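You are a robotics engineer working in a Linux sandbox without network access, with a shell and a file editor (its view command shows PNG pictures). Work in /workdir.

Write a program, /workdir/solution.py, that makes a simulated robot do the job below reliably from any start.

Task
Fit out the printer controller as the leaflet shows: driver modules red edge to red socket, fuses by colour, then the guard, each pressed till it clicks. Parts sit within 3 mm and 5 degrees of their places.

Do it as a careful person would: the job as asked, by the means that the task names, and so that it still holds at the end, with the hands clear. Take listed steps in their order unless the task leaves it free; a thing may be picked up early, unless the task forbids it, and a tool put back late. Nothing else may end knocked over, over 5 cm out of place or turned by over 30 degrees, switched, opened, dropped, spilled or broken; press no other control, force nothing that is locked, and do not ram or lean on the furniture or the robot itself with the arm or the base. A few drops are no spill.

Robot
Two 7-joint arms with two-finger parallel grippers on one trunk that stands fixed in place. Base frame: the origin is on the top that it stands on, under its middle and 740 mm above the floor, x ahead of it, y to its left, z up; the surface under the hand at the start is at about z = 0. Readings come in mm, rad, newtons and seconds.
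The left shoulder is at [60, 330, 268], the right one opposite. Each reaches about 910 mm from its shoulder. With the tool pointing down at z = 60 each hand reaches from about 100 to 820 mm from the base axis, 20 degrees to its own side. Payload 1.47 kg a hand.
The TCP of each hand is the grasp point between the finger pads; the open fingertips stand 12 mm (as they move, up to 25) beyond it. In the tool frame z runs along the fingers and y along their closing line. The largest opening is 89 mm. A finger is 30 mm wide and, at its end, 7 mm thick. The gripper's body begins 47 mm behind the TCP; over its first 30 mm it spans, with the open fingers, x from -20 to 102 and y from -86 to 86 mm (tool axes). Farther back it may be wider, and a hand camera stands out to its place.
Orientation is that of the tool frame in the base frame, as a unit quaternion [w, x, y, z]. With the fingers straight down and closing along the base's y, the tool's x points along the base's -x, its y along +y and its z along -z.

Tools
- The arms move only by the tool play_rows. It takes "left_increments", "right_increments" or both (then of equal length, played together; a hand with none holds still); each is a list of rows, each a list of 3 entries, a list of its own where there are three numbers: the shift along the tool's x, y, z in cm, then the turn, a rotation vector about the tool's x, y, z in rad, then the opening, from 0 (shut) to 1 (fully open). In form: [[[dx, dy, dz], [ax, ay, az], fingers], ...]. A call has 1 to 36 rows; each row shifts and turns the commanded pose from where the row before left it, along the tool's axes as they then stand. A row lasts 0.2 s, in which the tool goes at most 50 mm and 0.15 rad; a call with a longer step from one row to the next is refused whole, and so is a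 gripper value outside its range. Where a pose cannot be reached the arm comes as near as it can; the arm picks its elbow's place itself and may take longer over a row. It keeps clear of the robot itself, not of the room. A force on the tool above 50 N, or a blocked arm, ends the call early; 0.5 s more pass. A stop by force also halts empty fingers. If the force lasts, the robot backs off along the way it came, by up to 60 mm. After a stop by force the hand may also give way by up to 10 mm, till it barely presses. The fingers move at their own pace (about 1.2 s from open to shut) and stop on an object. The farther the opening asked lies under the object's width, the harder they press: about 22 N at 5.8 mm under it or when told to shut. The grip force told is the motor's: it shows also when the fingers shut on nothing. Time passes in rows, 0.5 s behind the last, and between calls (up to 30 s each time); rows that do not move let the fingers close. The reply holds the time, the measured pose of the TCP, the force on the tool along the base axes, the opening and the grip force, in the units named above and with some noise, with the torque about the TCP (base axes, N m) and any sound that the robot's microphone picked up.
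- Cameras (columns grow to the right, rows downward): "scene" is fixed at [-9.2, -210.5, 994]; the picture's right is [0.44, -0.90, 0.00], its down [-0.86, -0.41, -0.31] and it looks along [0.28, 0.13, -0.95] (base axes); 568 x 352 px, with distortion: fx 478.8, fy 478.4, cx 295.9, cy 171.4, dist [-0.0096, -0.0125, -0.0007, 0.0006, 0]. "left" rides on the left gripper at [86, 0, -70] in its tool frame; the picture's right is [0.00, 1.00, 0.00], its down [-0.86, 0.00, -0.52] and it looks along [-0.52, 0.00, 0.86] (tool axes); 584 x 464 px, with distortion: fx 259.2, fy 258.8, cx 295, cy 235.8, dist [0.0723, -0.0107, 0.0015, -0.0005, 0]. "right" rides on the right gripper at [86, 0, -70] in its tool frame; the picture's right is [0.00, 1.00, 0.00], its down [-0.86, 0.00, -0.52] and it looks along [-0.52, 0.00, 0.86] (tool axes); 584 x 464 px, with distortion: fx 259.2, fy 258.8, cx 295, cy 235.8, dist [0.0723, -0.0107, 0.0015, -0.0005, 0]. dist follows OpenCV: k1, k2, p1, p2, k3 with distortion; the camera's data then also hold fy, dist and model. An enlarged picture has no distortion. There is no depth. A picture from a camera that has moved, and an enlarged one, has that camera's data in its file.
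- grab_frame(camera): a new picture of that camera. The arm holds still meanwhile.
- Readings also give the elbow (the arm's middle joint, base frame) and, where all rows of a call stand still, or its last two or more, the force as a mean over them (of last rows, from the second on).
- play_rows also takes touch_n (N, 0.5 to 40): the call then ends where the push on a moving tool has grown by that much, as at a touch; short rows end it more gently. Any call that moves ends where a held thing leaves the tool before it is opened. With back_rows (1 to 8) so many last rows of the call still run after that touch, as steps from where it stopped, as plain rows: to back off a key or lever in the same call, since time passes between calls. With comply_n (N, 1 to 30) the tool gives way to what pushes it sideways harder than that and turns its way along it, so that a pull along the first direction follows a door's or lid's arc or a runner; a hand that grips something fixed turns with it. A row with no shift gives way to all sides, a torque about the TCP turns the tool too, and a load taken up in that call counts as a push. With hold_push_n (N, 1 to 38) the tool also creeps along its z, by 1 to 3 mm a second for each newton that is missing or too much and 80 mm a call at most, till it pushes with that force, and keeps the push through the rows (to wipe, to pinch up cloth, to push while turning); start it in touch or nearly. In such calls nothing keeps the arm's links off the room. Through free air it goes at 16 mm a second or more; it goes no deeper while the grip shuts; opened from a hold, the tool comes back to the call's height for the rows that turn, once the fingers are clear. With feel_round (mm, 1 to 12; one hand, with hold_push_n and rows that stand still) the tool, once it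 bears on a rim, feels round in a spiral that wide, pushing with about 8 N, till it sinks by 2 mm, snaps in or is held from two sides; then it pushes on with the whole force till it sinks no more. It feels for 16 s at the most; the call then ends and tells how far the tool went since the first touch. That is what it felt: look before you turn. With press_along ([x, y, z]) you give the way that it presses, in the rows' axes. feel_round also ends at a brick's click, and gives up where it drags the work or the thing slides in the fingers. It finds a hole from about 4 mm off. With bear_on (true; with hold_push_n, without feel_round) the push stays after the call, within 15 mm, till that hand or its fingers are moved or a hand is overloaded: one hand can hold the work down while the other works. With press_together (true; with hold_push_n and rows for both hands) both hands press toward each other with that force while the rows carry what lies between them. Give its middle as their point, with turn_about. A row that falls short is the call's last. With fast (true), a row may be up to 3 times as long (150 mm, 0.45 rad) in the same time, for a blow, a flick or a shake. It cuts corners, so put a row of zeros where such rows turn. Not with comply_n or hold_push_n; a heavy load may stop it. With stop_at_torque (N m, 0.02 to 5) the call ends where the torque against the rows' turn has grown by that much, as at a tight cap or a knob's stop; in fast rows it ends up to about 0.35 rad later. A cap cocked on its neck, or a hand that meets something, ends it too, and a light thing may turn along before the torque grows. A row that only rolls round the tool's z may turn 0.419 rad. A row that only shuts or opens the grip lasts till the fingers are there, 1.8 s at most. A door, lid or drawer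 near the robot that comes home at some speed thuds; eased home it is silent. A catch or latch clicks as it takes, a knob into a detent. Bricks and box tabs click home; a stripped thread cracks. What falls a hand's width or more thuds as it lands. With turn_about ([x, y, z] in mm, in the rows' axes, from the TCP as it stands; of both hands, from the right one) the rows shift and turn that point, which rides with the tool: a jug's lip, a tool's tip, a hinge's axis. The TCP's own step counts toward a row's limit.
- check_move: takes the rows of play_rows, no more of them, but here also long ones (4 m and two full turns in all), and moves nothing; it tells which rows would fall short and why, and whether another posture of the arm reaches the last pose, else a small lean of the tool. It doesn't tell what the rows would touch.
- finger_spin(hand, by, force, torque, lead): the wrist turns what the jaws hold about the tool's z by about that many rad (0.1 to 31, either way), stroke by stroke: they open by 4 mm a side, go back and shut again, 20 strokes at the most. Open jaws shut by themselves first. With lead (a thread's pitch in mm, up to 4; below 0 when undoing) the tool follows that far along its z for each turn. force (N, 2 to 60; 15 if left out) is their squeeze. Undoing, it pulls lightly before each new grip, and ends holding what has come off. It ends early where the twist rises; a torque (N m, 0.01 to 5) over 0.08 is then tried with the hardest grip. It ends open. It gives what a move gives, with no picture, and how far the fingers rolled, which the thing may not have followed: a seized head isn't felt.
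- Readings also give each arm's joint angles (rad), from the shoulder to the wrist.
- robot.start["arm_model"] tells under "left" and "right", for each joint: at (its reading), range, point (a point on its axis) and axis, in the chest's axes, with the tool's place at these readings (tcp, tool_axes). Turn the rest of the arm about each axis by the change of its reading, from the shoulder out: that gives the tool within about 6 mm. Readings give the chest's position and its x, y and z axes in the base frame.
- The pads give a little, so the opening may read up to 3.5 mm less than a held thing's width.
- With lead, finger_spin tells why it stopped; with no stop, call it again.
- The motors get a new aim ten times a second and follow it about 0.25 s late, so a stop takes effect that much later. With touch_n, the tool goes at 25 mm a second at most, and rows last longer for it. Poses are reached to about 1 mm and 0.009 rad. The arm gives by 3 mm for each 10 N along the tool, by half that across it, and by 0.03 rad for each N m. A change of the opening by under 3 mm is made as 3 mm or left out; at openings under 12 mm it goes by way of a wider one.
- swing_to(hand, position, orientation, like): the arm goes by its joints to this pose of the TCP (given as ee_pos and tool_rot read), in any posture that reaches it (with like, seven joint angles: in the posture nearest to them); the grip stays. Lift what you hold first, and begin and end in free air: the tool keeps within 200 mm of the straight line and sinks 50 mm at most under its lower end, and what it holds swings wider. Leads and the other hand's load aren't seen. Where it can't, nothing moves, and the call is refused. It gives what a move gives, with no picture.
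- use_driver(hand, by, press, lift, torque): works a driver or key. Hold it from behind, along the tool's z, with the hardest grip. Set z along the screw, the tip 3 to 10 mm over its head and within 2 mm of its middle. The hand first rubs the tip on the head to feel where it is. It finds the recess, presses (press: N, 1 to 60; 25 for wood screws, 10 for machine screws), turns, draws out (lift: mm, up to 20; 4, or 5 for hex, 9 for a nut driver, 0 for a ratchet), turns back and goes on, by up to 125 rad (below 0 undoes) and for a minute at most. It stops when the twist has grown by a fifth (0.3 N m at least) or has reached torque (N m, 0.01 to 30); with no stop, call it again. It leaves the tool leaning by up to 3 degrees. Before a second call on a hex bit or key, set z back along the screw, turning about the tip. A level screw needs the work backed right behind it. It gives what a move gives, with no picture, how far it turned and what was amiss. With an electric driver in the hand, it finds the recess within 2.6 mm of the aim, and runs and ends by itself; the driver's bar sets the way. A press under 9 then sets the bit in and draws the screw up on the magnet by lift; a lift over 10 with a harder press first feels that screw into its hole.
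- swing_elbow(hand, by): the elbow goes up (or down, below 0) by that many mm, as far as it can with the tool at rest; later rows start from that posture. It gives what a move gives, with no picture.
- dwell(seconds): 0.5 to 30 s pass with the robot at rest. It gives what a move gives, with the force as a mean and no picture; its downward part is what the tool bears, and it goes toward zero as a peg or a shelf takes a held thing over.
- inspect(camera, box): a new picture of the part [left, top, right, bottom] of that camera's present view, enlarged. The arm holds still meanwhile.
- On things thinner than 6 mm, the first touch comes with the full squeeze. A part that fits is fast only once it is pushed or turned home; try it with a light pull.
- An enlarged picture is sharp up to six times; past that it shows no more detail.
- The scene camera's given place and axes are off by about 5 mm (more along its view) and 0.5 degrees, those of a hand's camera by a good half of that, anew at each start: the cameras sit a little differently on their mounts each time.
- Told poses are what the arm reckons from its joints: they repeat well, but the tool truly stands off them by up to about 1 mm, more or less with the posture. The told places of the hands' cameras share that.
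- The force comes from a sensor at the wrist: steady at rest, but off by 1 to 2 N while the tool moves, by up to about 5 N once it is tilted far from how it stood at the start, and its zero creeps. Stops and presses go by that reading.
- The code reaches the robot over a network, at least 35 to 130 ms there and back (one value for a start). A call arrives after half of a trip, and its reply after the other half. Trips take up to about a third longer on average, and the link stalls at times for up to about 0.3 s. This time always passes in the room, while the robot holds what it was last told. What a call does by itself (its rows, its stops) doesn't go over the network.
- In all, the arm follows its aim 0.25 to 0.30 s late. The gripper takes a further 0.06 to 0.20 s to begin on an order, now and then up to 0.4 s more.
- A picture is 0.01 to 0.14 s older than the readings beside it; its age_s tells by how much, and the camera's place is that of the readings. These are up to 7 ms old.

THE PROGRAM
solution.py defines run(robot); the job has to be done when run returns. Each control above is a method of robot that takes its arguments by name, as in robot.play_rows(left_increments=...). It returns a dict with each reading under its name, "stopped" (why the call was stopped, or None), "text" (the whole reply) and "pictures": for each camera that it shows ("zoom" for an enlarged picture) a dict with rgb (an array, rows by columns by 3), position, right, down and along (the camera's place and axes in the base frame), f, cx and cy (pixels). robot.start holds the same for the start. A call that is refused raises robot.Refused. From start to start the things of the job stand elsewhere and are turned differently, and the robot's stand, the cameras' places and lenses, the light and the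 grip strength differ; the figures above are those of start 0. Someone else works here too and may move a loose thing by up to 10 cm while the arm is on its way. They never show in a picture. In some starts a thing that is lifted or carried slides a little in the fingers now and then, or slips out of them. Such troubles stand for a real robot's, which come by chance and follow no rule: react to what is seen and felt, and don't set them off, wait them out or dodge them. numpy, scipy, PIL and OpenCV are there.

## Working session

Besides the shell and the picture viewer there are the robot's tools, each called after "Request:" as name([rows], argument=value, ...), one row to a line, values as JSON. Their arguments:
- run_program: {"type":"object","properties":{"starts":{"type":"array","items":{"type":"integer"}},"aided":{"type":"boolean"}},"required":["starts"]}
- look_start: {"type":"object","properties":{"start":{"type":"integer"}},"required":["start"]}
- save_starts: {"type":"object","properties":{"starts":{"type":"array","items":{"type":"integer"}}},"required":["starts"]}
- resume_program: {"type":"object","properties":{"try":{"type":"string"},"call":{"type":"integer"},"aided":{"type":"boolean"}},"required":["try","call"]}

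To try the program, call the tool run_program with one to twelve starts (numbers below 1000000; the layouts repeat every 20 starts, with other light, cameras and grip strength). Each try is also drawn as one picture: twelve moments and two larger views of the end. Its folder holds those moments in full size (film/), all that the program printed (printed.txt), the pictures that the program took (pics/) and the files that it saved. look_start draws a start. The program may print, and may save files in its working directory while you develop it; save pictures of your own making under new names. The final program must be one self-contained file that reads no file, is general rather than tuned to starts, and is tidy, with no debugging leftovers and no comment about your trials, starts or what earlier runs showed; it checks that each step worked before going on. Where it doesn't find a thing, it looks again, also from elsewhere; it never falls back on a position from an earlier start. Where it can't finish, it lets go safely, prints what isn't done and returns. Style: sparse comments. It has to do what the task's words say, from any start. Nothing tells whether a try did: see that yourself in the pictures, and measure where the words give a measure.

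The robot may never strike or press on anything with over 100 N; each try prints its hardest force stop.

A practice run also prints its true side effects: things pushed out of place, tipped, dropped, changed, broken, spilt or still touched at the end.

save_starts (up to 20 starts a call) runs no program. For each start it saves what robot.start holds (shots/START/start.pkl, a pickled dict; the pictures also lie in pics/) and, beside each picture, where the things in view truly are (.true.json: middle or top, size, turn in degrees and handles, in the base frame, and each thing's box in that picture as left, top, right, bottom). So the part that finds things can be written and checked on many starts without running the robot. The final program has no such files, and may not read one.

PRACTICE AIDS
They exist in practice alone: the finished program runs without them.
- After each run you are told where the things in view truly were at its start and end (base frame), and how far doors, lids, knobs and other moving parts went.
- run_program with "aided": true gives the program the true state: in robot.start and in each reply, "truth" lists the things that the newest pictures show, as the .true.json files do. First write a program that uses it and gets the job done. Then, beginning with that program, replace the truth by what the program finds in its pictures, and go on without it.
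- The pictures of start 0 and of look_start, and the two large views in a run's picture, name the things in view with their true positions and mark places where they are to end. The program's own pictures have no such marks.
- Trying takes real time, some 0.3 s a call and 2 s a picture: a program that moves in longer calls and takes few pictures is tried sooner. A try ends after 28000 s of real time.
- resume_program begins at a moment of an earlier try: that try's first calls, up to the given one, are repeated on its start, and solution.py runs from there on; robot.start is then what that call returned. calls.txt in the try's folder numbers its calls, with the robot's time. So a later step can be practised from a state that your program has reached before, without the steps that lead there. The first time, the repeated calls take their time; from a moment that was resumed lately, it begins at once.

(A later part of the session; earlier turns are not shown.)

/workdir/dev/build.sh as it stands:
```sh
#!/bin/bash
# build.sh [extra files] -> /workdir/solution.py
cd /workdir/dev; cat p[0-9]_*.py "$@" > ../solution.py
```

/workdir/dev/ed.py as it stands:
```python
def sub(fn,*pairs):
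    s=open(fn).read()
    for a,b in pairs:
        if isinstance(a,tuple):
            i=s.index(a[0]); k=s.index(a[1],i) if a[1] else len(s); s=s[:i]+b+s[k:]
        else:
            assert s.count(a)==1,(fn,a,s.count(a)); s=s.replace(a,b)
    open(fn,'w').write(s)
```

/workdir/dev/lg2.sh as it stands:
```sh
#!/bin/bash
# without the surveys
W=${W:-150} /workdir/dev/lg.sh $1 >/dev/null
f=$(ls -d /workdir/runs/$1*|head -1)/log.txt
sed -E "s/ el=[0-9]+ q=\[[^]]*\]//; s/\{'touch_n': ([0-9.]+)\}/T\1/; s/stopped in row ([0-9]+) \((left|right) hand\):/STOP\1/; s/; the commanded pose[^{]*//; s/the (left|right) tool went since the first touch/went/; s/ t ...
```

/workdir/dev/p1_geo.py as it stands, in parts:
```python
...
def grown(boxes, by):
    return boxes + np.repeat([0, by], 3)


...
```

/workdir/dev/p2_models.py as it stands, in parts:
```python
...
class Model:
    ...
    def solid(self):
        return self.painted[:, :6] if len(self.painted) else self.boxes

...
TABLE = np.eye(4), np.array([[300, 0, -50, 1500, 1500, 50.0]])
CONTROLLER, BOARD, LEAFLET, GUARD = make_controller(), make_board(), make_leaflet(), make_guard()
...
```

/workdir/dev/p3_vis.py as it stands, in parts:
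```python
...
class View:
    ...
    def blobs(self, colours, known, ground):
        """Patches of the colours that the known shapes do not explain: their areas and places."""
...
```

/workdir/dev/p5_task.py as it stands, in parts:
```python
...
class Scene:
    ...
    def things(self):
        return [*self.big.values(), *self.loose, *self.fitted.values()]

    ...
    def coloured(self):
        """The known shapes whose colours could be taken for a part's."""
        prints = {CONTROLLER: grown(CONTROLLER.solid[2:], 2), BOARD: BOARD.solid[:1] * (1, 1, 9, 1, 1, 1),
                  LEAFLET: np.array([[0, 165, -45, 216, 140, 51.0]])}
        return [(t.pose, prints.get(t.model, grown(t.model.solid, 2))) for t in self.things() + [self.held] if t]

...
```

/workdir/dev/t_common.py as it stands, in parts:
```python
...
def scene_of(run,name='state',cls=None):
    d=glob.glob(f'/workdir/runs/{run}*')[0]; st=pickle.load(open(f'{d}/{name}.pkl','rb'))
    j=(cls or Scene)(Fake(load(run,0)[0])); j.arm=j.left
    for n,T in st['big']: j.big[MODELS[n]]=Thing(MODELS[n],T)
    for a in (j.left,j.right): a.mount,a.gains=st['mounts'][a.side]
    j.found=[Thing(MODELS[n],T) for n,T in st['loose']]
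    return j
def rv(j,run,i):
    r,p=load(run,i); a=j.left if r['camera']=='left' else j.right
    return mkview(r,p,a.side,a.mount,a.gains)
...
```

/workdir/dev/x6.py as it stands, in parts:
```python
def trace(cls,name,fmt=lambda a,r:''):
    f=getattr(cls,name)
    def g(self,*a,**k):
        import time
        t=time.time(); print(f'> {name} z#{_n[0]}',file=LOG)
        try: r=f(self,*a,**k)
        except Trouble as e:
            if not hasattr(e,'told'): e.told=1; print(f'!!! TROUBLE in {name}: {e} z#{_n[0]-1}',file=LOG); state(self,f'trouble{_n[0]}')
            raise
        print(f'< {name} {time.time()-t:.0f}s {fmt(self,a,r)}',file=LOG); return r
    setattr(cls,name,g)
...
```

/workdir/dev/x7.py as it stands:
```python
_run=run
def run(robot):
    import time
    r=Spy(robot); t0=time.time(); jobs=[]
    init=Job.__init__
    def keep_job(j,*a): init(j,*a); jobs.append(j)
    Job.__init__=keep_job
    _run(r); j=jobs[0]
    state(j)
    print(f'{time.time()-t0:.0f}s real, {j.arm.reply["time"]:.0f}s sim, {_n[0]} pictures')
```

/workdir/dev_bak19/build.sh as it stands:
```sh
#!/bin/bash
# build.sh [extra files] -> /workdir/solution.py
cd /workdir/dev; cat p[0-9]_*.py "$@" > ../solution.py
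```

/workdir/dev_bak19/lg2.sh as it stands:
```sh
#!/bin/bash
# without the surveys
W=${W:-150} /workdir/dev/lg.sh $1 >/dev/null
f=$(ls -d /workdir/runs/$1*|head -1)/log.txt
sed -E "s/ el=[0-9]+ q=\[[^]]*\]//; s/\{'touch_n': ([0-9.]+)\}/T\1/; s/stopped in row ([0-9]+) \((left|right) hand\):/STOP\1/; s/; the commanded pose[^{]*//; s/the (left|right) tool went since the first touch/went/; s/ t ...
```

Request:
run_program(starts=[0,22,23,24,25,27], aided=true)

```text
start 0: the program ran to its end; ended at 1150 s after 675 calls; force stops 0; side effects: none; picture: runs/020_start0/film.png
truly, at the start (base frame, mm): printer controller middle [304.0, -179.0, 40.0], turned -81.0 degrees; blue driver module middle [270.0, 28.0, 16.0], turned -145.0 degrees; blue driver module middle [219.0, -19.0, 16.0], turned -37.0 degrees; blue driver module middle [305.0, -15.0, 22.0], turned -90.0 degrees; gold driver module middle [233.0, 91.0, 11.0], turned 90.0 degrees; red blade fuse middle [315.0, 7.0, 11.0], turned 146.0 degrees; blue blade fuse middle [345.0, 45.0, 20.0], turned -90.0 degrees; board guard middle [275.0, -443.0, 20.0], turned -51.0 degrees; controller leaflet middle [499.0, -207.0, 133.0], turned -92.0 degrees; module board middle [290.0, 15.0, 10.0], turned -90.0 degrees; guard board middle [310.0, -415.0, 5.0], turned -87.0 degrees
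truly, at the end (base frame, mm): printer controller middle [304.0, -179.0, 40.0], turned -81.0 degrees; blue driver module middle [270.0, 28.0, 16.0], turned -145.0 degrees; blue driver module middle [219.0, -19.0, 16.0], turned -37.0 degrees; blue driver module middle [305.0, -15.0, 22.0], turned -90.0 degrees; gold driver module middle [233.0, 91.0, 11.0], turned 90.0 degrees; red blade fuse middle [315.0, 7.0, 11.0], turned 146.0 degrees; blue blade fuse middle [345.0, 45.0, 20.0], turned -90.0 degrees; board guard middle [275.0, -443.0, 20.0], turned -51.0 degrees; guard board middle [310.0, -415.0, 5.0], turned -87.0 degrees
trying again: no blue module is to be seen
trying again: no blue module is to be seen
trying again: no blue module is to be seen
trying again: no blue module is to be seen
trying again: no blue module is to be seen
trying again: no blue module is to be seen
trying again: no blue module is to be seen
trying again: no blue module is to be seen
Not done: blue module, blue module, blue module, gold module, red fuse, blue fuse, orange guard
968s real, 1150s sim, 243 pictures

start 22: the program ran to its end; ended at 1851 s after 1038 calls; force stops 0; side effects: none; picture: runs/020_start22/film.png
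truly, at the start (base frame, mm): printer controller middle [277.0, -72.0, 40.0], turned 168.0 degrees; blue driver module middle [332.0, 180.0, 16.0], turned -10.0 degrees; blue driver module middle [268.0, 53.0, 16.0], turned 11.0 degrees; blue driver module middle [309.0, 53.0, 16.0], turned 138.0 degrees; gold driver module middle [177.0, 153.0, 7.0], turned -179.0 degrees; red blade fuse middle [355.0, 37.0, 2.0], turned -69.0 degrees; blue blade fuse middle [345.0, 145.0, 20.0], turned -90.0 degrees; board guard middle [248.0, -365.0, 20.0], turned -71.0 degrees; controller leaflet middle [518.0, -217.0, 133.0], turned -89.0 degrees; guard board middle [288.0, -304.0, 5.0], turned -87.0 degrees; module board middle [290.0, 115.0, 10.0], turned -90.0 degrees
truly, at the end (base frame, mm): printer controller middle [277.0, -72.0, 40.0], turned 168.0 degrees; blue driver module middle [320.0, -103.0, 53.0], turned 168.0 degrees; blue driver module middle [268.0, 53.0, 16.0], turned 11.0 degrees; blue driver module middle [309.0, 53.0, 16.0], turned 138.0 degrees; gold driver module middle [177.0, 153.0, 7.0], turned -179.0 degrees; red blade fuse middle [355.0, 37.0, 2.0], turned -69.0 degrees; blue blade fuse middle [345.0, 145.0, 20.0], turned -90.0 degrees; board guard middle [248.0, -365.0, 20.0], turned -71.0 degrees
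trying again: no blue module is to be seen
trying again: no blue module is to be seen
trying again: no blue module is to be seen
trying again: no blue module is to be seen
trying again: no blue module is to be seen
trying again: no blue module is to be seen
trying again: no blue module is to be seen
trying again: no blue module is to be seen
Not done: blue module, blue module, gold module, red fuse, blue fuse, orange guard
1745s real, 1851s sim, 340 pictures

start 23: the program ran to its end; ended at 1661 s after 953 calls; force stops 0; side effects: none; picture: runs/020_start23/film.png
truly, at the start (base frame, mm): printer controller middle [306.0, -183.0, 40.0], turned 76.0 degrees; blue driver module middle [305.0, 54.0, 22.0], turned -85.0 degrees; blue driver module middle [231.0, -30.0, 16.0], turned 139.0 degrees; blue driver module middle [334.0, -34.0, 16.0], turned 76.0 degrees; gold driver module middle [248.0, 73.0, 16.0], turned -136.0 degrees; red blade fuse middle [351.0, -2.0, 20.0], turned -85.0 degrees; blue blade fuse middle [344.0, 89.0, 11.0], turned 65.0 degrees; board guard middle [288.0, -453.0, 20.0], turned 106.0 degrees; controller leaflet middle [516.0, -227.0, 133.0], turned -87.0 degrees; module board middle [293.0, 23.0, 10.0], turned -85.0 degrees; guard board middle [309.0, -424.0, 5.0], turned -99.0 degrees
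truly, at the end (base frame, mm): printer controller middle [306.0, -183.0, 40.0], turned 76.0 degrees; blue driver module middle [305.0, 54.0, 22.0], turned -85.0 degrees; blue driver module middle [231.0, -30.0, 16.0], turned 139.0 degrees; blue driver module middle [334.0, -34.0, 16.0], turned 76.0 degrees; gold driver module middle [248.0, 73.0, 16.0], turned -136.0 degrees; red blade fuse middle [351.0, -2.0, 20.0], turned -85.0 degrees; blue blade fuse middle [344.0, 89.0, 11.0], turned 65.0 degrees; board guard middle [288.0, -453.0, 20.0], turned 106.0 degrees; guard board middle [309.0, -424.0, 5.0], turned -99.0 degrees
trying again: no blue module is to be seen
trying again: no blue module is to be seen
trying again: no blue module is to be seen
trying again: no blue module is to be seen
trying again: no blue module is to be seen
trying again: no blue module is to be seen
trying again: no blue module is to be seen
trying again: no blue module is to be seen
Not done: blue module, blue module, blue module, gold module, red fuse, blue fuse, orange guard
1478s real, 1661s sim, 333 pictures

start 24: the program ran to its end; ended at 1763 s after 944 calls; force stops 0; side effects: none; picture: runs/020_start24/film.png
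truly, at the start (base frame, mm): printer controller middle [258.0, -156.0, 40.0], turned -175.0 degrees; blue driver module middle [329.0, 73.0, 16.0], turned -178.0 degrees; blue driver module middle [227.0, -12.0, 16.0], turned -172.0 degrees; blue driver module middle [282.0, 29.0, 16.0], turned 112.0 degrees; gold driver module middle [232.0, 80.0, 16.0], turned 110.0 degrees; red blade fuse middle [370.0, -24.0, 2.0], turned 64.0 degrees; blue blade fuse middle [387.0, 28.0, 2.0], turned 4.0 degrees; board guard middle [250.0, -460.0, 20.0], turned 111.0 degrees; controller leaflet middle [487.0, -264.0, 133.0], turned -91.0 degrees; module board middle [282.0, 38.0, 10.0], turned -106.0 degrees; guard board middle [289.0, -407.0, 5.0], turned -95.0 degrees
truly, at the end (base frame, mm): printer controller middle [258.0, -156.0, 40.0], turned -175.0 degrees; blue driver module middle [308.0, -174.0, 53.0], turned -175.0 degrees; blue driver module middle [227.0, -12.0, 16.0], turned -172.0 degrees; blue driver module middle [282.0, 29.0, 16.0], turned 112.0 degrees; gold driver module middle [232.0, 80.0, 16.0], turned 110.0 degrees; red blade fuse middle [370.0, -24.0, 2.0], turned 64.0 degrees; blue blade fuse middle [387.0, 28.0, 2.0], turned 4.0 degrees; board guard middle [250.0, -460.0, 20.0], turned 111.0 degrees; guard board middle [289.0, -407.0, 5.0], turned -95.0 degrees
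trying again: no blue module is to be seen
trying again: no blue module is to be seen
trying again: no blue module is to be seen
trying again: no blue module is to be seen
trying again: no blue module is to be seen
trying again: no blue module is to be seen
trying again: no blue module is to be seen
trying again: no blue module is to be seen
Not done: blue module, blue module, gold module, red fuse, blue fuse, orange guard
1621s real, 1763s sim, 300 pictures

start 25: the program ran to its end; ended at 1972 s after 1065 calls; force stops 0; side effects: none; picture: runs/020_start25/film.png
truly, at the start (base frame, mm): printer controller middle [219.0, -141.0, 40.0], turned -116.0 degrees; blue driver module middle [243.0, 66.0, 16.0], turned -164.0 degrees; blue driver module middle [205.0, 52.0, 22.0], turned -93.0 degrees; blue driver module middle [262.0, 29.0, 16.0], turned 23.0 degrees; gold driver module middle [209.0, 112.0, 22.0], turned -93.0 degrees; red blade fuse middle [295.0, 47.0, 20.0], turned -93.0 degrees; blue blade fuse middle [315.0, 118.0, 11.0], turned 5.0 degrees; board guard middle [263.0, -475.0, 20.0], turned 165.0 degrees; controller leaflet middle [448.0, -147.0, 133.0], turned -88.0 degrees; module board middle [242.0, 80.0, 10.0], turned -93.0 degrees; guard board middle [245.0, -381.0, 5.0], turned -91.0 degrees
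truly, at the end (base frame, mm): printer controller middle [219.0, -141.0, 40.0], turned -116.0 degrees; blue driver module middle [243.0, 66.0, 16.0], turned -164.0 degrees; blue driver module middle [205.0, 52.0, 22.0], turned -93.0 degrees; blue driver module middle [262.0, 29.0, 16.0], turned 23.0 degrees; gold driver module middle [209.0, 112.0, 22.0], turned -93.0 degrees; red blade fuse middle [295.0, 47.0, 20.0], turned -93.0 degrees; blue blade fuse middle [315.0, 118.0, 11.0], turned 5.0 degrees; board guard middle [263.0, -475.0, 20.0], turned 165.0 degrees; guard board middle [245.0, -381.0, 5.0], turned -91.0 degrees
trying again: no blue module is to be seen
trying again: no blue module is to be seen
trying again: no blue module is to be seen
trying again: no blue module is to be seen
trying again: no blue module is to be seen
trying again: no blue module is to be seen
trying again: no blue module is to be seen
trying again: no blue module is to be seen
Not done: blue module, blue module, blue module, gold module, red fuse, blue fuse, orange guard
1731s real, 1972s sim, 349 pictures

start 27: the program ran to its end; ended at 1412 s after 818 calls; force stops 0; side effects: none; picture: runs/020_start27/film.png
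truly, at the start (base frame, mm): printer controller middle [226.0, -179.0, 40.0], turned -102.0 degrees; blue driver module middle [228.0, 58.0, 16.0], turned -64.0 degrees; blue driver module middle [166.0, 40.0, 16.0], turned 149.0 degrees; blue driver module middle [242.0, 5.0, 22.0], turned -109.0 degrees; gold driver module middle [163.0, 104.0, 10.0], turned 168.0 degrees; red blade fuse middle [302.0, -26.0, 8.0], turned 15.0 degrees; blue blade fuse middle [316.0, 69.0, 11.0], turned -109.0 degrees; board guard middle [221.0, -489.0, 20.0], turned -148.0 degrees; controller leaflet middle [462.0, -247.0, 133.0], turned -92.0 degrees; module board middle [237.0, 38.0, 10.0], turned -109.0 degrees; guard board middle [243.0, -434.0, 5.0], turned -94.0 degrees
truly, at the end (base frame, mm): printer controller middle [226.0, -179.0, 40.0], turned -102.0 degrees; blue driver module middle [228.0, 58.0, 16.0], turned -64.0 degrees; blue driver module middle [166.0, 40.0, 16.0], turned 149.0 degrees; blue driver module middle [242.0, 5.0, 22.0], turned -109.0 degrees; gold driver module middle [163.0, 104.0, 10.0], turned 168.0 degrees; red blade fuse middle [302.0, -26.0, 8.0], turned 15.0 degrees; blue blade fuse middle [316.0, 69.0, 11.0], turned -109.0 degrees; board guard middle [221.0, -489.0, 20.0], turned -148.0 degrees; guard board middle [243.0, -434.0, 5.0], turned -94.0 degrees
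trying again: no blue module is to be seen
trying again: no blue module is to be seen
trying again: no blue module is to be seen
trying again: no blue module is to be seen
trying again: no blue module is to be seen
trying again: no blue module is to be seen
trying again: no blue module is to be seen
trying again: no blue module is to be seen
Not done: blue module, blue module, blue module, gold module, red fuse, blue fuse, orange guard
1247s real, 1412s sim, 292 pictures
```

```bash
cd /workdir/dev; grep -n -A8 "def coloured" ../dev_bak19/p5_task.py; diff ../dev_bak19/p5_task.py p5_task.py; cat t_parts.py; grep -E "locate|find " ../runs/020_start0/log.txt | head -20
```

```text
144:    def coloured(self):
145-        """The known shapes whose colours could be taken for a part's."""
146-        return [(t.pose, grown(t.model.solid[2 * (t.model is CONTROLLER):], 6 if t.model is LEAFLET else 2))
147-                for t in self.things() + [self.held] if t and t.model is not BOARD]
148-
149-    def examine(self, near):
150-        """Measures the part that lies near a point and adds it to the loose ones."""
151-        views, models = [], self.missing()
152-        for view in self.glimpses(near, 1.15 * max(model.span for model in models), 215):
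8c8
<             "right": [(290, -340, 150), (330, -520, 0), (330, -170, 60), (400, -380, -60)]}
---
>             "right": [(300, -190, 60), (290, -400, 150), (330, -520, 0), (400, -380, -60)]}
111,113c111,115
<                     T, share = locate(model, [view.past(others) for view in views])
<                     if share > 0.45:
<                         self.big.setdefault(model, Thing(model, T)).pose = T
---
>                     T, share, score = locate(model, [view.past(others) for view in views])
>                     if share > 0.45 and score > 13:
>                         known = self.big.setdefault(model, Thing(model, T))
>                         if max(apart(known.pose, T)) > 2.5:
>                             known.pose = T
115c117,118
<                 if not unseen:
---
>                 # The guard, lying on the controller, washes out its colours.
>                 if not unseen or arm is self.right and len(views) > 2:
146,147c149,151
<         return [(t.pose, grown(t.model.solid[2 * (t.model is CONTROLLER):], 6 if t.model is LEAFLET else 2))
<                 for t in self.things() + [self.held] if t and t.model is not BOARD]
---
>         prints = {CONTROLLER: grown(CONTROLLER.solid[2:], 2), BOARD: BOARD.solid[:1] * (1, 1, 9, 1, 1, 1),
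>                   LEAFLET: np.array([[0, 165, -45, 216, 140, 51.0]])}
>         return [(t.pose, prints.get(t.model, grown(t.model.solid, 2))) for t in self.things() + [self.held] if t]
from t_common import *
import re
ims=[];lab=[]
only=os.environ.get('ONLY','')
for run in sys.argv[1:]:
    j=scene_of(run); groups={}
    for l in open(glob.glob(f'/workdir/runs/{run}*/log.txt')[0]):
        m=re.match(r'\s+find (\w+ \w+) 2 \[(.*)\].*zoom#(\d+)',l)
        if m and only in m[1]: groups.setdefault(int(m[3]),np.array(m[2].split(),float))
    for k,near in groups.items():
        j.arm=j.right if load(run,k)[0]['camera']=='right' else j.left
        views=j.sights([rv(j,run,i) for i in (k-1,k)])
        v=views[0]; near=v.eye+v.ray(v.size/2)*215
        t0=time.time()
        seen=spots(views,{m.colour for m in j.missing()},near,j.coloured())
        finds={m:find_part(m,seen[m.colour],views) for m in j.missing() if m.colour in seen}
        if not finds: print(run,k,'nothing'); continue
        m=max(finds,key=lambda m:merit(finds[m])); T,sh,sc=finds[m]
        good,txt=truth_near(run,k,m,T)
        if not good or sh<.7 or len(sys.argv)<6: print(run,k,'ok ' if good else 'BAD',m.name,f'{sh:.2f} {sc:.0f}',txt,[f'{f[1]:.2f}' for x,f in finds.items() if x is not m],f'{time.time()-t0:.1f}s')
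        if not good or sh<.7: ims+=[overlay(v,[(m,T)],2,.25) for v in views]; lab+=[f'{run} {k}']*2
if ims: mosaic(ims[:16],'/workdir/v/a.png',4,.75,labels=lab)
   locate controller 0.85 148 [ 302. -178.   39.] zoom#1
   locate leaflet 0.96 64 [ 404. -203.    0.] zoom#1
   locate board 0.90 110 [287.  16.   9.] zoom#1
   locate controller 0.84 147 [ 304. -179.   39.] zoom#6
   locate leaflet 0.97 65 [ 406. -205.    0.] zoom#6
   locate board 0.70 108 [289.  15.   9.] zoom#6
   find gold module 2 [233.  88.  10.] 0.76 122 tilt 73 zoom#8
   find red fuse 2 [223.  86.   6.] 0.00 0 tilt 84 zoom#8
   locate controller 0.86 148 [ 304. -179.   39.] zoom#36
   locate leaflet 0.72 66 [ 404. -205.    0.] zoom#36
   locate board 0.71 108 [289.  15.   9.] zoom#36
   find gold module 2 [233.  87.  10.] 0.76 112 tilt 73 zoom#38
   find red fuse 2 [225.  85.   6.] 0.01 0 tilt 90 zoom#38
   locate controller 0.87 148 [ 304. -179.   39.] zoom#66
   locate leaflet 0.96 64 [ 406. -204.    0.] zoom#66
   locate board 0.71 108 [289.  15.   9.] zoom#66
   find gold module 2 [233.  86.  12.] 0.90 114 tilt 74 zoom#68
   find red fuse 2 [225.  86.   4.] 0.00 0 tilt 106 zoom#68
   locate controller 0.83 147 [ 304. -179.   39.] zoom#96
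   locate leaflet 0.97 65 [ 406. -205.    0.] zoom#96
```

```bash
cd /workdir/dev; python3 - <<'E'
from ed import sub
sub('p5_task.py',(("        prints = {CONTROLLER: grown","    def examine"),
'''        prints = {CONTROLLER: grown(CONTROLLER.solid[2:], 2), LEAFLET: np.array([[0, 165, -45, 216, 140, 51.0]])}
        return [(t.pose, prints.get(t.model, grown(t.model.solid, 2)))
                for t in self.things() + [self.held] if t and t.model is not BOARD]

'''))
sub('x6.py',("            if not hasattr(e,'told'): e.told=1;","            if not hasattr(e,'told'): _tr.append(str(e))\n            if len(_tr)>3 and len(set(_tr[-4:]))==1 and 'seen' in _tr[-1]: print('ABORT',e); raise SystemExit\n            if not hasattr(e,'told'): e.told=1;"),
("def trace(cls","_tr=[]\ndef trace(cls"))
E
cat > t_blobs.py <<'E'
from t_common import *
for run in sys.argv[1:]:
    d=glob.glob(f'/workdir/runs/{run}*')[0]
    name=sorted(glob.glob(d+'/trouble*.pkl'),key=os.path.getmtime)[0].split('/')[-1][:-4]
    j=scene_of(run,name)
    import re
    ks=[int(m[1]) for l in open(d+'/log.txt') if (m:=re.search(r'locate board.*zoom#(\d+)',l))]
    views=[rv(j,run,i) for i in (ks[1]-1,ks[1])]
    ground=[TABLE,j.big[BOARD].shape,j.big[CONTROLLER].shape]
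    b=sorted([b for v in views for b in v.blobs(['blue','gold','red'],j.coloured(),ground)],key=lambda b:-b[0])
    print(run,[(int(a),p[:2].round().astype(int).tolist()) for a,p in b])
E
python3 t_blobs.py 020_start0 020_start22 020_start23 020_start27; ./lg2.sh 020_start22 | grep -A45 -m1 "< plan" | head -70
```

```text
020_start0 [(238, [314, 10]), (237, [314, 10]), (222, [265, 24]), (220, [265, 24]), (203, [304, -16]), (203, [304, -16]), (181, [223, -22]), (179, [223, -22]), (114, [231, 86]), (112, [343, 44]), (99, [344, 44])]
020_start22 [(289, [181, 152]), (233, [350, 36]), (232, [350, 36]), (214, [341, 184]), (211, [304, 57]), (204, [304, 56]), (140, [274, 53]), (137, [274, 53]), (96, [343, 145]), (71, [172, 154]), (18, [260, 52]), (17, [326, 185]), (8, [317, 50])]
020_start23 [(257, [227, -28]), (251, [227, -27]), (216, [345, 86]), (212, [346, 86]), (206, [306, 53]), (203, [306, 53]), (163, [336, -29]), (163, [337, -29]), (159, [245, 69]), (158, [245, 69]), (140, [351, -3]), (137, [351, -3]), (9, [324, -37])]
020_start27 [(312, [160, 44]), (311, [160, 44]), (266, [162, 98]), (243, [231, 52]), (243, [231, 52]), (241, [242, 4]), (239, [242, 5]), (235, [302, -30]), (231, [311, 68]), (230, [302, -30]), (230, [311, 68]), (70, [223, 64]), (51, [221, 63]), (11, [174, 40]), (10, [170, 33])]
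< plan 7s blue module at [337. 179. 16.] tilt 97 -> lay axis 2 w 23.0 open 32.0 lean 7 twist -71 hold at [ 0. 0. 19.9] phi 90
[49] l 27 p=[330.7, 180.5, 80.0] w=32.3/0 F=[0.0, 0.1, 0.3] 
[50] l 6 T5 p=[330.7, 180.6, 61.9] w=32.3/0 F=[-0.2, 0.1, 0.3] 
 track blue module 0.90 d=[-0.09 0.2 0.11] 0.1deg zoom#16
[52] l 6 T4 p=[330.9, 180.5, 47.1] w=32.3/0 F=[0.0, -0.1, 0.2] 
[55] l 13 T3.5 p=[331.6, 180.2, 36.6] w=32.3/0 F=[0.0, 0.1, 0.3] 
[56] l 4 p=[331.7, 180.2, 36.7] w=22.9/18 F=[0.2, 0.1, 0.6] 
[57] l 7 p=[332.3, 180.3, 61.8] w=22.9/18 F=[-0.1, 0.1, 0.1] 
[58] l 5 p=[331.7, 180.5, 82.0] w=22.9/23 F=[0.0, 0.0, 0.1] 
 track blue module 0.55 d=[ 0.31 -0.08 -0.03] 1.4deg zoom#17
< check_held 1s G [ 0.6 -0.3 19.7] turned 1.4
[62] l 19 p=[389.0, 383.2, 83.3] w=22.9/23 F=[0.0, 0.0, 0.2] 
[63] l 8 T5 p=[389.2, 383.3, 56.1] w=22.9/22 F=[0.0, 0.1, 0.5] 
 track blue module 0.58 d=[-0.95 0.07 -1.89] 3.1deg zoom#18
< check_held 1s G [-0.4 -0.2 21.4] turned 3.5
[65] l 7 T4 p=[391.2, 382.9, 37.3] w=22.9/22 F=[0.1, 0.1, 0.4] 
 height 8.40
[66] l 14 T3.5 p=[391.7, 383.1, 28.8] w=22.9/23 F=[-0.1, 0.1, 0.7] STOP12
 height -0.10
[67] l 4 p=[391.7, 383.0, 28.8] w=32.3/0 F=[0.0, 0.1, 0.3] 
[68] l 7 p=[392.3, 385.4, 54.0] w=32.3/0 F=[-0.1, 0.2, 0.3] 
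 find blue module 2 [390. 386. 11.] 0.90 146 tilt 97 zoom#20
 find blue fuse 2 [390. 386. 11.] 0.38 106 tilt 37 zoom#20
< plan 2s blue module at [391. 385. 7.] tilt 97 -> stand axis 1 w 15.0 open 24.0 lean 57 twist -104 hold at [-9. 0. 27.5] phi 40
[77] l 19 p=[391.4, 404.6, 81.3] w=24.4/0 F=[-0.4, 0.3, 1.2] 
[78] l 8 T5 p=[391.1, 404.4, 54.3] w=24.4/0 F=[-0.4, 0.2, 1.4] 
 track blue module 0.95 d=[-0.1 0.18 -0.05] 0.7deg zoom#21
[80] l 6 T4 p=[391.7, 404.9, 39.6] w=24.4/0 F=[-0.6, 0.1, 1.2] 
[83] l 13 T3.5 p=[391.7, 403.6, 28.8] w=24.4/0 F=[-0.7, 0.2, 1.3] 
[84] l 4 p=[391.7, 403.6, 29.0] w=15.2/22 F=[-0.8, 0.1, 2.3] 
[85] l 7 p=[391.3, 403.8, 53.7] w=15.2/21 F=[-0.7, 0.2, 1.3] 
[86] l 5 p=[391.2, 404.0, 73.2] w=15.2/21 F=[-0.6, 0.1, 1.2] 
 track blue module 0.75 d=[ 0.39 -0.5 -0.25] 2.6deg zoom#22
< check_held 1s G [-8.7 -0.4 27.9] turned 2.8
[90] l 19 p=[393.2, 351.2, 85.5] w=14.7/22 F=[-0.5, 0.2, -0.1] 
[91] l 8 T5 p=[393.0, 351.1, 58.5] w=14.7/21 F=[-0.2, 0.2, -0.1] 
 track blue module 0.70 d=[ 0.06 0.34 -0.6 ] 2.7deg zoom#23
< check_held 3s G [-8.6 -0.3 28.6] turned 0.2
[93] l 7 T4 p=[392.8, 351.6, 39.3] w=14.7/22 F=[-0.3, 0.2, -0.2] 
 height 6.35
[94] l 12 T3.5 p=[392.9, 351.4, 33.5] w=14.7/22 F=[-0.2, -0.1, 0.4] STOP9
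 height 0.55
[95] l 4 p=[392.9, 351.4, 33.4] w=24.0/0 F=[-0.2, 0.1, 0.0] 
[96] l 7 p=[393.3, 351.6, 58.3] w=24.0/0 F=[-0.4, 0.3, -0.1] 
 find blue module 2 [390. 376. 15.] 0.85 197 tilt 0 zoom#25
 find blue fuse 2 [390. 376. 15.] 0.32 177 tilt 95 zoom#25
```

```bash
cd /workdir/dev; ./lg2.sh 020_start22 | grep -B32 -A14 -m1 "< insert" | cut -c1-140; ./build.sh x_common.py x6.py x7.py
```

```text
 height 8.89
[127] l 12 T3.5 p=[319.5, -103.8, 87.2] w=14.7/20 F=[0.0, -0.2, 1.2] STOP6
[128] l 3 p=[319.7, -103.2, 87.8] w=14.7/19 F=[0.5, -0.8, 1.6] 
[129] l 3 p=[319.7, -103.1, 87.9] w=14.7/20 F=[0.4, 0.2, 1.0] 
 height 6.59
[130] l 4 p=[319.7, -103.4, 87.6] w=14.7/20 F=[0.5, 0.5, 2.9] 
[131] l 4 p=[319.5, -103.3, 86.8] w=14.7/20 F=[-0.1, 0.8, 4.1] 
[132] l 3 p=[319.5, -103.4, 86.6] w=14.7/20 F=[-0.1, 1.2, 4.9] 
[133] l 3 p=[319.6, -103.8, 86.3] w=14.7/20 F=[-0.7, 2.0, 6.9] 
 height 4.99
[134] l 5 p=[319.6, -103.1, 87.0] w=14.7/20 F=[0.8, -1.4, 2.2] 
[135] l 3 p=[319.6, -103.1, 87.0] w=14.7/20 F=[0.9, -1.6, 2.4] 
[136] l 3 p=[319.6, -103.0, 87.1] w=14.7/20 F=[0.4, 0.0, 1.5] 
[137] l 10 PUSH20 p=[319.2, -102.8, 83.6] w=14.7/20 F=[7.2, -5.1, 6.5] {'went': [-0.5, 0.6, -2.7]}
 height 2.30
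[138] l 4 p=[319.3, -102.9, 83.6] w=14.7/20 F=[4.6, -1.5, 12.1] 
[139] l 4 p=[319.3, -103.0, 83.5] w=14.7/20 F=[3.9, -0.4, 14.3] 
[140] l 4 p=[319.2, -103.1, 80.6] w=14.7/19 F=[2.3, 0.6, 13.4] {'heard': 'snap'}
[141] l 4 p=[319.2, -103.2, 80.4] w=14.7/20 F=[1.9, 1.5, 15.0] 
[142] l 4 p=[319.2, -103.2, 80.3] w=14.7/20 F=[1.4, 1.6, 18.5] 
[145] l 4 p=[319.3, -103.1, 80.3] w=14.7/20 F=[3.9, -4.0, 2.9] 
[146] l 3 p=[319.3, -103.1, 80.3] w=14.7/20 F=[3.9, -3.8, 2.9] 
[147] l 3 p=[319.4, -103.2, 80.4] w=14.7/20 F=[2.4, -2.6, 2.4] 
[148] l 3 p=[319.4, -103.2, 80.4] w=14.7/21 F=[2.3, -2.3, 2.6] 
[149] l 3 p=[319.4, -103.3, 80.4] w=14.7/20 F=[2.2, -1.2, 1.6] 
[150] l 3 p=[319.4, -103.3, 80.4] w=14.7/20 F=[2.2, -1.3, 1.4] 
[151] l 3 p=[319.4, -103.3, 80.4] w=14.7/19 F=[2.2, -1.4, 1.6] 
[152] l 3 p=[319.5, -103.3, 80.4] w=14.7/20 F=[1.0, -2.2, 2.5] 
[153] l 3 p=[319.5, -103.4, 80.4] w=14.7/20 F=[0.3, -0.6, 3.7] 
[154] l 3 p=[319.5, -103.4, 80.4] w=14.7/20 F=[0.5, -0.5, 1.0] 
[155] l 4 p=[319.6, -103.4, 80.4] w=24.0/0 F=[0.0, 0.2, 0.6] 
[156] l 7 p=[319.2, -102.9, 105.8] w=24.0/0 F=[-0.1, 0.2, 0.4] 
< insert 71s 
 refit controller 0.87 d=[ 0.1 -0.3 -0.05] 0.0deg zoom#30
 refit controller 0.82 d=[-0.02 -0.08 -0.1 ] 0.0deg zoom#31
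 track blue module 0.73 d=[ 0.05 -0.11 -0.19] 0.7deg zoom#31
< is_home 8s True off [-0. 0. -0.48] tilt 0.5
< secure 8s 
!!! TROUBLE in survey: no blue module is to be seen z#69
!!! TROUBLE in survey: no blue module is to be seen z#110
!!! TROUBLE in survey: no blue module is to be seen z#148
!!! TROUBLE in survey: no blue module is to be seen z#196
!!! TROUBLE in survey: no blue module is to be seen z#228
!!! TROUBLE in survey: no blue module is to be seen z#266
!!! TROUBLE in survey: no blue module is to be seen z#310
!!! TROUBLE in survey: no blue module is to be seen z#339
```

Request:
run_program(starts=[0,22,23,24,25,27], aided=true)

```text
start 0: the program ran to its end; ended at 1279 s after 731 calls; force stops 0; side effects: none; picture: runs/021_start0/film.png
truly, at the start (base frame, mm): printer controller middle [304.0, -179.0, 40.0], turned -81.0 degrees; blue driver module middle [270.0, 28.0, 16.0], turned -145.0 degrees; blue driver module middle [219.0, -19.0, 16.0], turned -37.0 degrees; blue driver module middle [305.0, -15.0, 22.0], turned -90.0 degrees; gold driver module middle [233.0, 91.0, 11.0], turned 90.0 degrees; red blade fuse middle [315.0, 7.0, 11.0], turned 146.0 degrees; blue blade fuse middle [345.0, 45.0, 20.0], turned -90.0 degrees; board guard middle [275.0, -443.0, 20.0], turned -51.0 degrees; controller leaflet middle [499.0, -207.0, 133.0], turned -92.0 degrees; module board middle [290.0, 15.0, 10.0], turned -90.0 degrees; guard board middle [310.0, -415.0, 5.0], turned -87.0 degrees
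truly, at the end (base frame, mm): printer controller middle [304.0, -179.0, 40.0], turned -81.0 degrees; blue driver module middle [323.0, -159.0, 54.0], turned -81.0 degrees; blue driver module middle [328.0, -191.0, 53.0], turned -81.0 degrees; blue driver module middle [319.0, -128.0, 53.0], turned -81.0 degrees; gold driver module middle [333.0, -223.0, 54.0], turned -81.0 degrees; red blade fuse middle [272.0, -131.0, 51.0], turned 99.0 degrees; blue blade fuse middle [278.0, -167.0, 51.0], turned -81.0 degrees; board guard middle [304.0, -179.0, 83.0], turned 99.0 degrees; guard board middle [310.0, -415.0, 5.0], turned -87.0 degrees
trying again: the right arm was stopped: stopped in row 7 (right hand): the force on the tool changed by as much as was asked; the commanded pose now lies on the row's line, as far along as the tool got
All parts and the guard are home.
2013s real, 1279s sim, 147 pictures

start 22: the program ran to its end; ended at 1836 s after 973 calls; force stops 0; side effects: none; picture: runs/021_start22/film.png
truly, at the start (base frame, mm): printer controller middle [277.0, -72.0, 40.0], turned 168.0 degrees; blue driver module middle [332.0, 180.0, 16.0], turned -10.0 degrees; blue driver module middle [268.0, 53.0, 16.0], turned 11.0 degrees; blue driver module middle [309.0, 53.0, 16.0], turned 138.0 degrees; gold driver module middle [177.0, 153.0, 7.0], turned -179.0 degrees; red blade fuse middle [355.0, 37.0, 2.0], turned -69.0 degrees; blue blade fuse middle [345.0, 145.0, 20.0], turned -90.0 degrees; board guard middle [248.0, -365.0, 20.0], turned -71.0 degrees; controller leaflet middle [518.0, -217.0, 133.0], turned -89.0 degrees; guard board middle [288.0, -304.0, 5.0], turned -87.0 degrees; module board middle [290.0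, 115.0, 10.0], turned -90.0 degrees
truly, at the end (base frame, mm): printer controller middle [277.0, -72.0, 40.0], turned 168.0 degrees; blue driver module middle [320.0, -104.0, 53.0], turned 168.0 degrees; blue driver module middle [257.0, -90.0, 53.0], turned 168.0 degrees; blue driver module middle [288.0, -97.0, 53.0], turned 168.0 degrees; gold driver module middle [226.0, -83.0, 53.0], turned 168.0 degrees; red blade fuse middle [334.0, -60.0, 52.0], turned -11.0 degrees; blue blade fuse middle [298.0, -52.0, 51.0], turned -12.0 degrees; board guard middle [277.0, -72.0, 83.0], turned -12.0 degrees
trying again: the gold module is no longer where it was
trying again: the left arm was stopped: stopped in row 36 (left hand): the held thing left the tool; the commanded pose is now the measured one
trying again: the fuse does not go into the stand
trying again: the part is not where it was set down
trying again: the red fuse does not lie in the fingers as it should
All parts and the guard are home.
2845s real, 1836s sim, 217 pictures

start 23: the program ran to its end; ended at 1212 s after 667 calls; force stops 0; side effects: none; picture: runs/021_start23/film.png
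truly, at the start (base frame, mm): printer controller middle [306.0, -183.0, 40.0], turned 76.0 degrees; blue driver module middle [305.0, 54.0, 22.0], turned -85.0 degrees; blue driver module middle [231.0, -30.0, 16.0], turned 139.0 degrees; blue driver module middle [334.0, -34.0, 16.0], turned 76.0 degrees; gold driver module middle [248.0, 73.0, 16.0], turned -136.0 degrees; red blade fuse middle [351.0, -2.0, 20.0], turned -85.0 degrees; blue blade fuse middle [344.0, 89.0, 11.0], turned 65.0 degrees; board guard middle [288.0, -453.0, 20.0], turned 106.0 degrees; controller leaflet middle [516.0, -227.0, 133.0], turned -87.0 degrees; module board middle [293.0, 23.0, 10.0], turned -85.0 degrees; guard board middle [309.0, -424.0, 5.0], turned -99.0 degrees
truly, at the end (base frame, mm): printer controller middle [305.0, -184.0, 40.0], turned 75.0 degrees; blue driver module middle [272.0, -225.0, 53.0], turned 75.0 degrees; blue driver module middle [280.0, -194.0, 53.0], turned 75.0 degrees; blue driver module middle [288.0, -163.0, 53.0], turned 76.0 degrees; gold driver module middle [296.0, -132.0, 53.0], turned 75.0 degrees; red blade fuse middle [315.0, -241.0, 51.0], turned -105.0 degrees; blue blade fuse middle [324.0, -206.0, 51.0], turned -106.0 degrees; board guard middle [305.0, -184.0, 83.0], turned -105.0 degrees; guard board middle [309.0, -424.0, 5.0], turned -99.0 degrees
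All parts and the guard are home.
1929s real, 1212s sim, 136 pictures

start 24: the program ran to its end; ended at 1773 s after 973 calls; force stops 0; side effects: none; picture: runs/021_start24/film.png
truly, at the start (base frame, mm): printer controller middle [258.0, -156.0, 40.0], turned -175.0 degrees; blue driver module middle [329.0, 73.0, 16.0], turned -178.0 degrees; blue driver module middle [227.0, -12.0, 16.0], turned -172.0 degrees; blue driver module middle [282.0, 29.0, 16.0], turned 112.0 degrees; gold driver module middle [232.0, 80.0, 16.0], turned 110.0 degrees; red blade fuse middle [370.0, -24.0, 2.0], turned 64.0 degrees; blue blade fuse middle [387.0, 28.0, 2.0], turned 4.0 degrees; board guard middle [250.0, -460.0, 20.0], turned 111.0 degrees; controller leaflet middle [487.0, -264.0, 133.0], turned -91.0 degrees; module board middle [282.0, 38.0, 10.0], turned -106.0 degrees; guard board middle [289.0, -407.0, 5.0], turned -95.0 degrees
truly, at the end (base frame, mm): printer controller middle [195.0, -191.0, 40.0], turned -175.0 degrees; blue driver module middle [181.0, -214.0, 53.0], turned -175.0 degrees; blue driver module middle [213.0, -212.0, 54.0], turned -175.0 degrees; blue driver module middle [245.0, -209.0, 53.0], turned -175.0 degrees; gold driver module middle [149.0, -217.0, 53.0], turned -175.0 degrees; red blade fuse middle [245.0, -163.0, 51.0], turned 5.0 degrees; blue blade fuse middle [209.0, -166.0, 51.0], turned -175.0 degrees; board guard middle [195.0, -191.0, 83.0], turned -175.0 degrees; guard board middle [289.0, -407.0, 5.0], turned -95.0 degrees
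trying again: the controller does not look the same from all sides
trying again: the blue module is not in its seat
trying again: the left arm was stopped: stopped in row 7 (left hand): the arm was blocked (arm near the other arm); the commanded pose is now the measured one
All parts and the guard are home.
2691s real, 1772s sim, 185 pictures

start 25: the program ran to its end; ended at 1780 s after 907 calls; force stops 0; side effects: none; picture: runs/021_start25/film.png
truly, at the start (base frame, mm): printer controller middle [219.0, -141.0, 40.0], turned -116.0 degrees; blue driver module middle [243.0, 66.0, 16.0], turned -164.0 degrees; blue driver module middle [205.0, 52.0, 22.0], turned -93.0 degrees; blue driver module middle [262.0, 29.0, 16.0], turned 23.0 degrees; gold driver module middle [209.0, 112.0, 22.0], turned -93.0 degrees; red blade fuse middle [295.0, 47.0, 20.0], turned -93.0 degrees; blue blade fuse middle [315.0, 118.0, 11.0], turned 5.0 degrees; board guard middle [263.0, -475.0, 20.0], turned 165.0 degrees; controller leaflet middle [448.0, -147.0, 133.0], turned -88.0 degrees; module board middle [242.0, 80.0, 10.0], turned -93.0 degrees; guard board middle [245.0, -381.0, 5.0], turned -91.0 degrees
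truly, at the end (base frame, mm): printer controller middle [219.0, -140.0, 40.0], turned -116.0 degrees; blue driver module middle [245.0, -136.0, 53.0], turned -116.0 degrees; blue driver module middle [259.0, -107.0, 53.0], turned -116.0 degrees; blue driver module middle [231.0, -165.0, 53.0], turned -116.0 degrees; gold driver module middle [217.0, -193.0, 53.0], turned -116.0 degrees; red blade fuse middle [220.0, -83.0, 51.0], turned -116.0 degrees; blue blade fuse middle [101.0, -179.0, 10.0], turned 59.0 degrees; board guard middle [263.0, -475.0, 20.0], turned 165.0 degrees; guard board middle [245.0, -381.0, 5.0], turned -91.0 degrees
trying again: the left arm was stopped: stopped in row 17 (left hand): the held thing left the tool; the commanded pose is now the measured one
trying again: the fingers did not close squarely on the blue fuse
trying again: the fingers did not close squarely on the blue fuse
trying again: the left arm was stopped: stopped in row 22 (left hand): the held thing left the tool; the commanded pose is now the measured one
trying again: the controller is not to be seen
trying again: the blue fuse cannot be gripped where it lies
trying again: the blue fuse cannot be gripped where it lies
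trying again: the blue fuse cannot be gripped where it lies
trying again: no blue fuse is to be seen
Not done: blue fuse, orange guard
2597s real, 1780s sim, 172 pictures

start 27: the program ran to its end; ended at 1314 s after 715 calls; force stops 0; side effects: ctl fuse blue is still touched; picture: runs/021_start27/film.png
truly, at the start (base frame, mm): printer controller middle [226.0, -179.0, 40.0], turned -102.0 degrees; blue driver module middle [228.0, 58.0, 16.0], turned -64.0 degrees; blue driver module middle [166.0, 40.0, 16.0], turned 149.0 degrees; blue driver module middle [242.0, 5.0, 22.0], turned -109.0 degrees; gold driver module middle [163.0, 104.0, 10.0], turned 168.0 degrees; red blade fuse middle [302.0, -26.0, 8.0], turned 15.0 degrees; blue blade fuse middle [316.0, 69.0, 11.0], turned -109.0 degrees; board guard middle [221.0, -489.0, 20.0], turned -148.0 degrees; controller leaflet middle [462.0, -247.0, 133.0], turned -92.0 degrees; module board middle [237.0, 38.0, 10.0], turned -109.0 degrees; guard board middle [243.0, -434.0, 5.0], turned -94.0 degrees
truly, at the end (base frame, mm): printer controller middle [226.0, -179.0, 40.0], turned -102.0 degrees; blue driver module middle [244.0, -199.0, 53.0], turned -102.0 degrees; blue driver module middle [251.0, -168.0, 53.0], turned -102.0 degrees; blue driver module middle [257.0, -137.0, 53.0], turned -102.0 degrees; gold driver module middle [237.0, -230.0, 53.0], turned -102.0 degrees; red blade fuse middle [213.0, -123.0, 51.0], turned 78.0 degrees; blue blade fuse middle [318.0, 253.0, 374.0], turned -107.0 degrees; board guard middle [221.0, -489.0, 20.0], turned -148.0 degrees; guard board middle [243.0, -434.0, 5.0], turned -94.0 degrees
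trying again: the blue module is no longer where it was
trying again: the red fuse is no longer where it was
trying again: the left arm was stopped: stopped in row 1 (left hand): the held thing left the tool; the commanded pose is now the measured one
trying again: the fingers did not close squarely on the blue fuse
trying again: the fuse does not go into the stand
trying again: it found no way there; nothing moved
trying again: it found no way there; nothing moved
trying again: it found no way there; nothing moved
trying again: it found no way there; nothing moved
trying again: it found no way there; nothing moved
trying again: it found no way there; nothing moved
while leaving: it found no way there; nothing moved
while leaving: it found no way there; nothing moved
Not done: blue fuse, orange guard
1936s real, 1314s sim, 145 pictures
```

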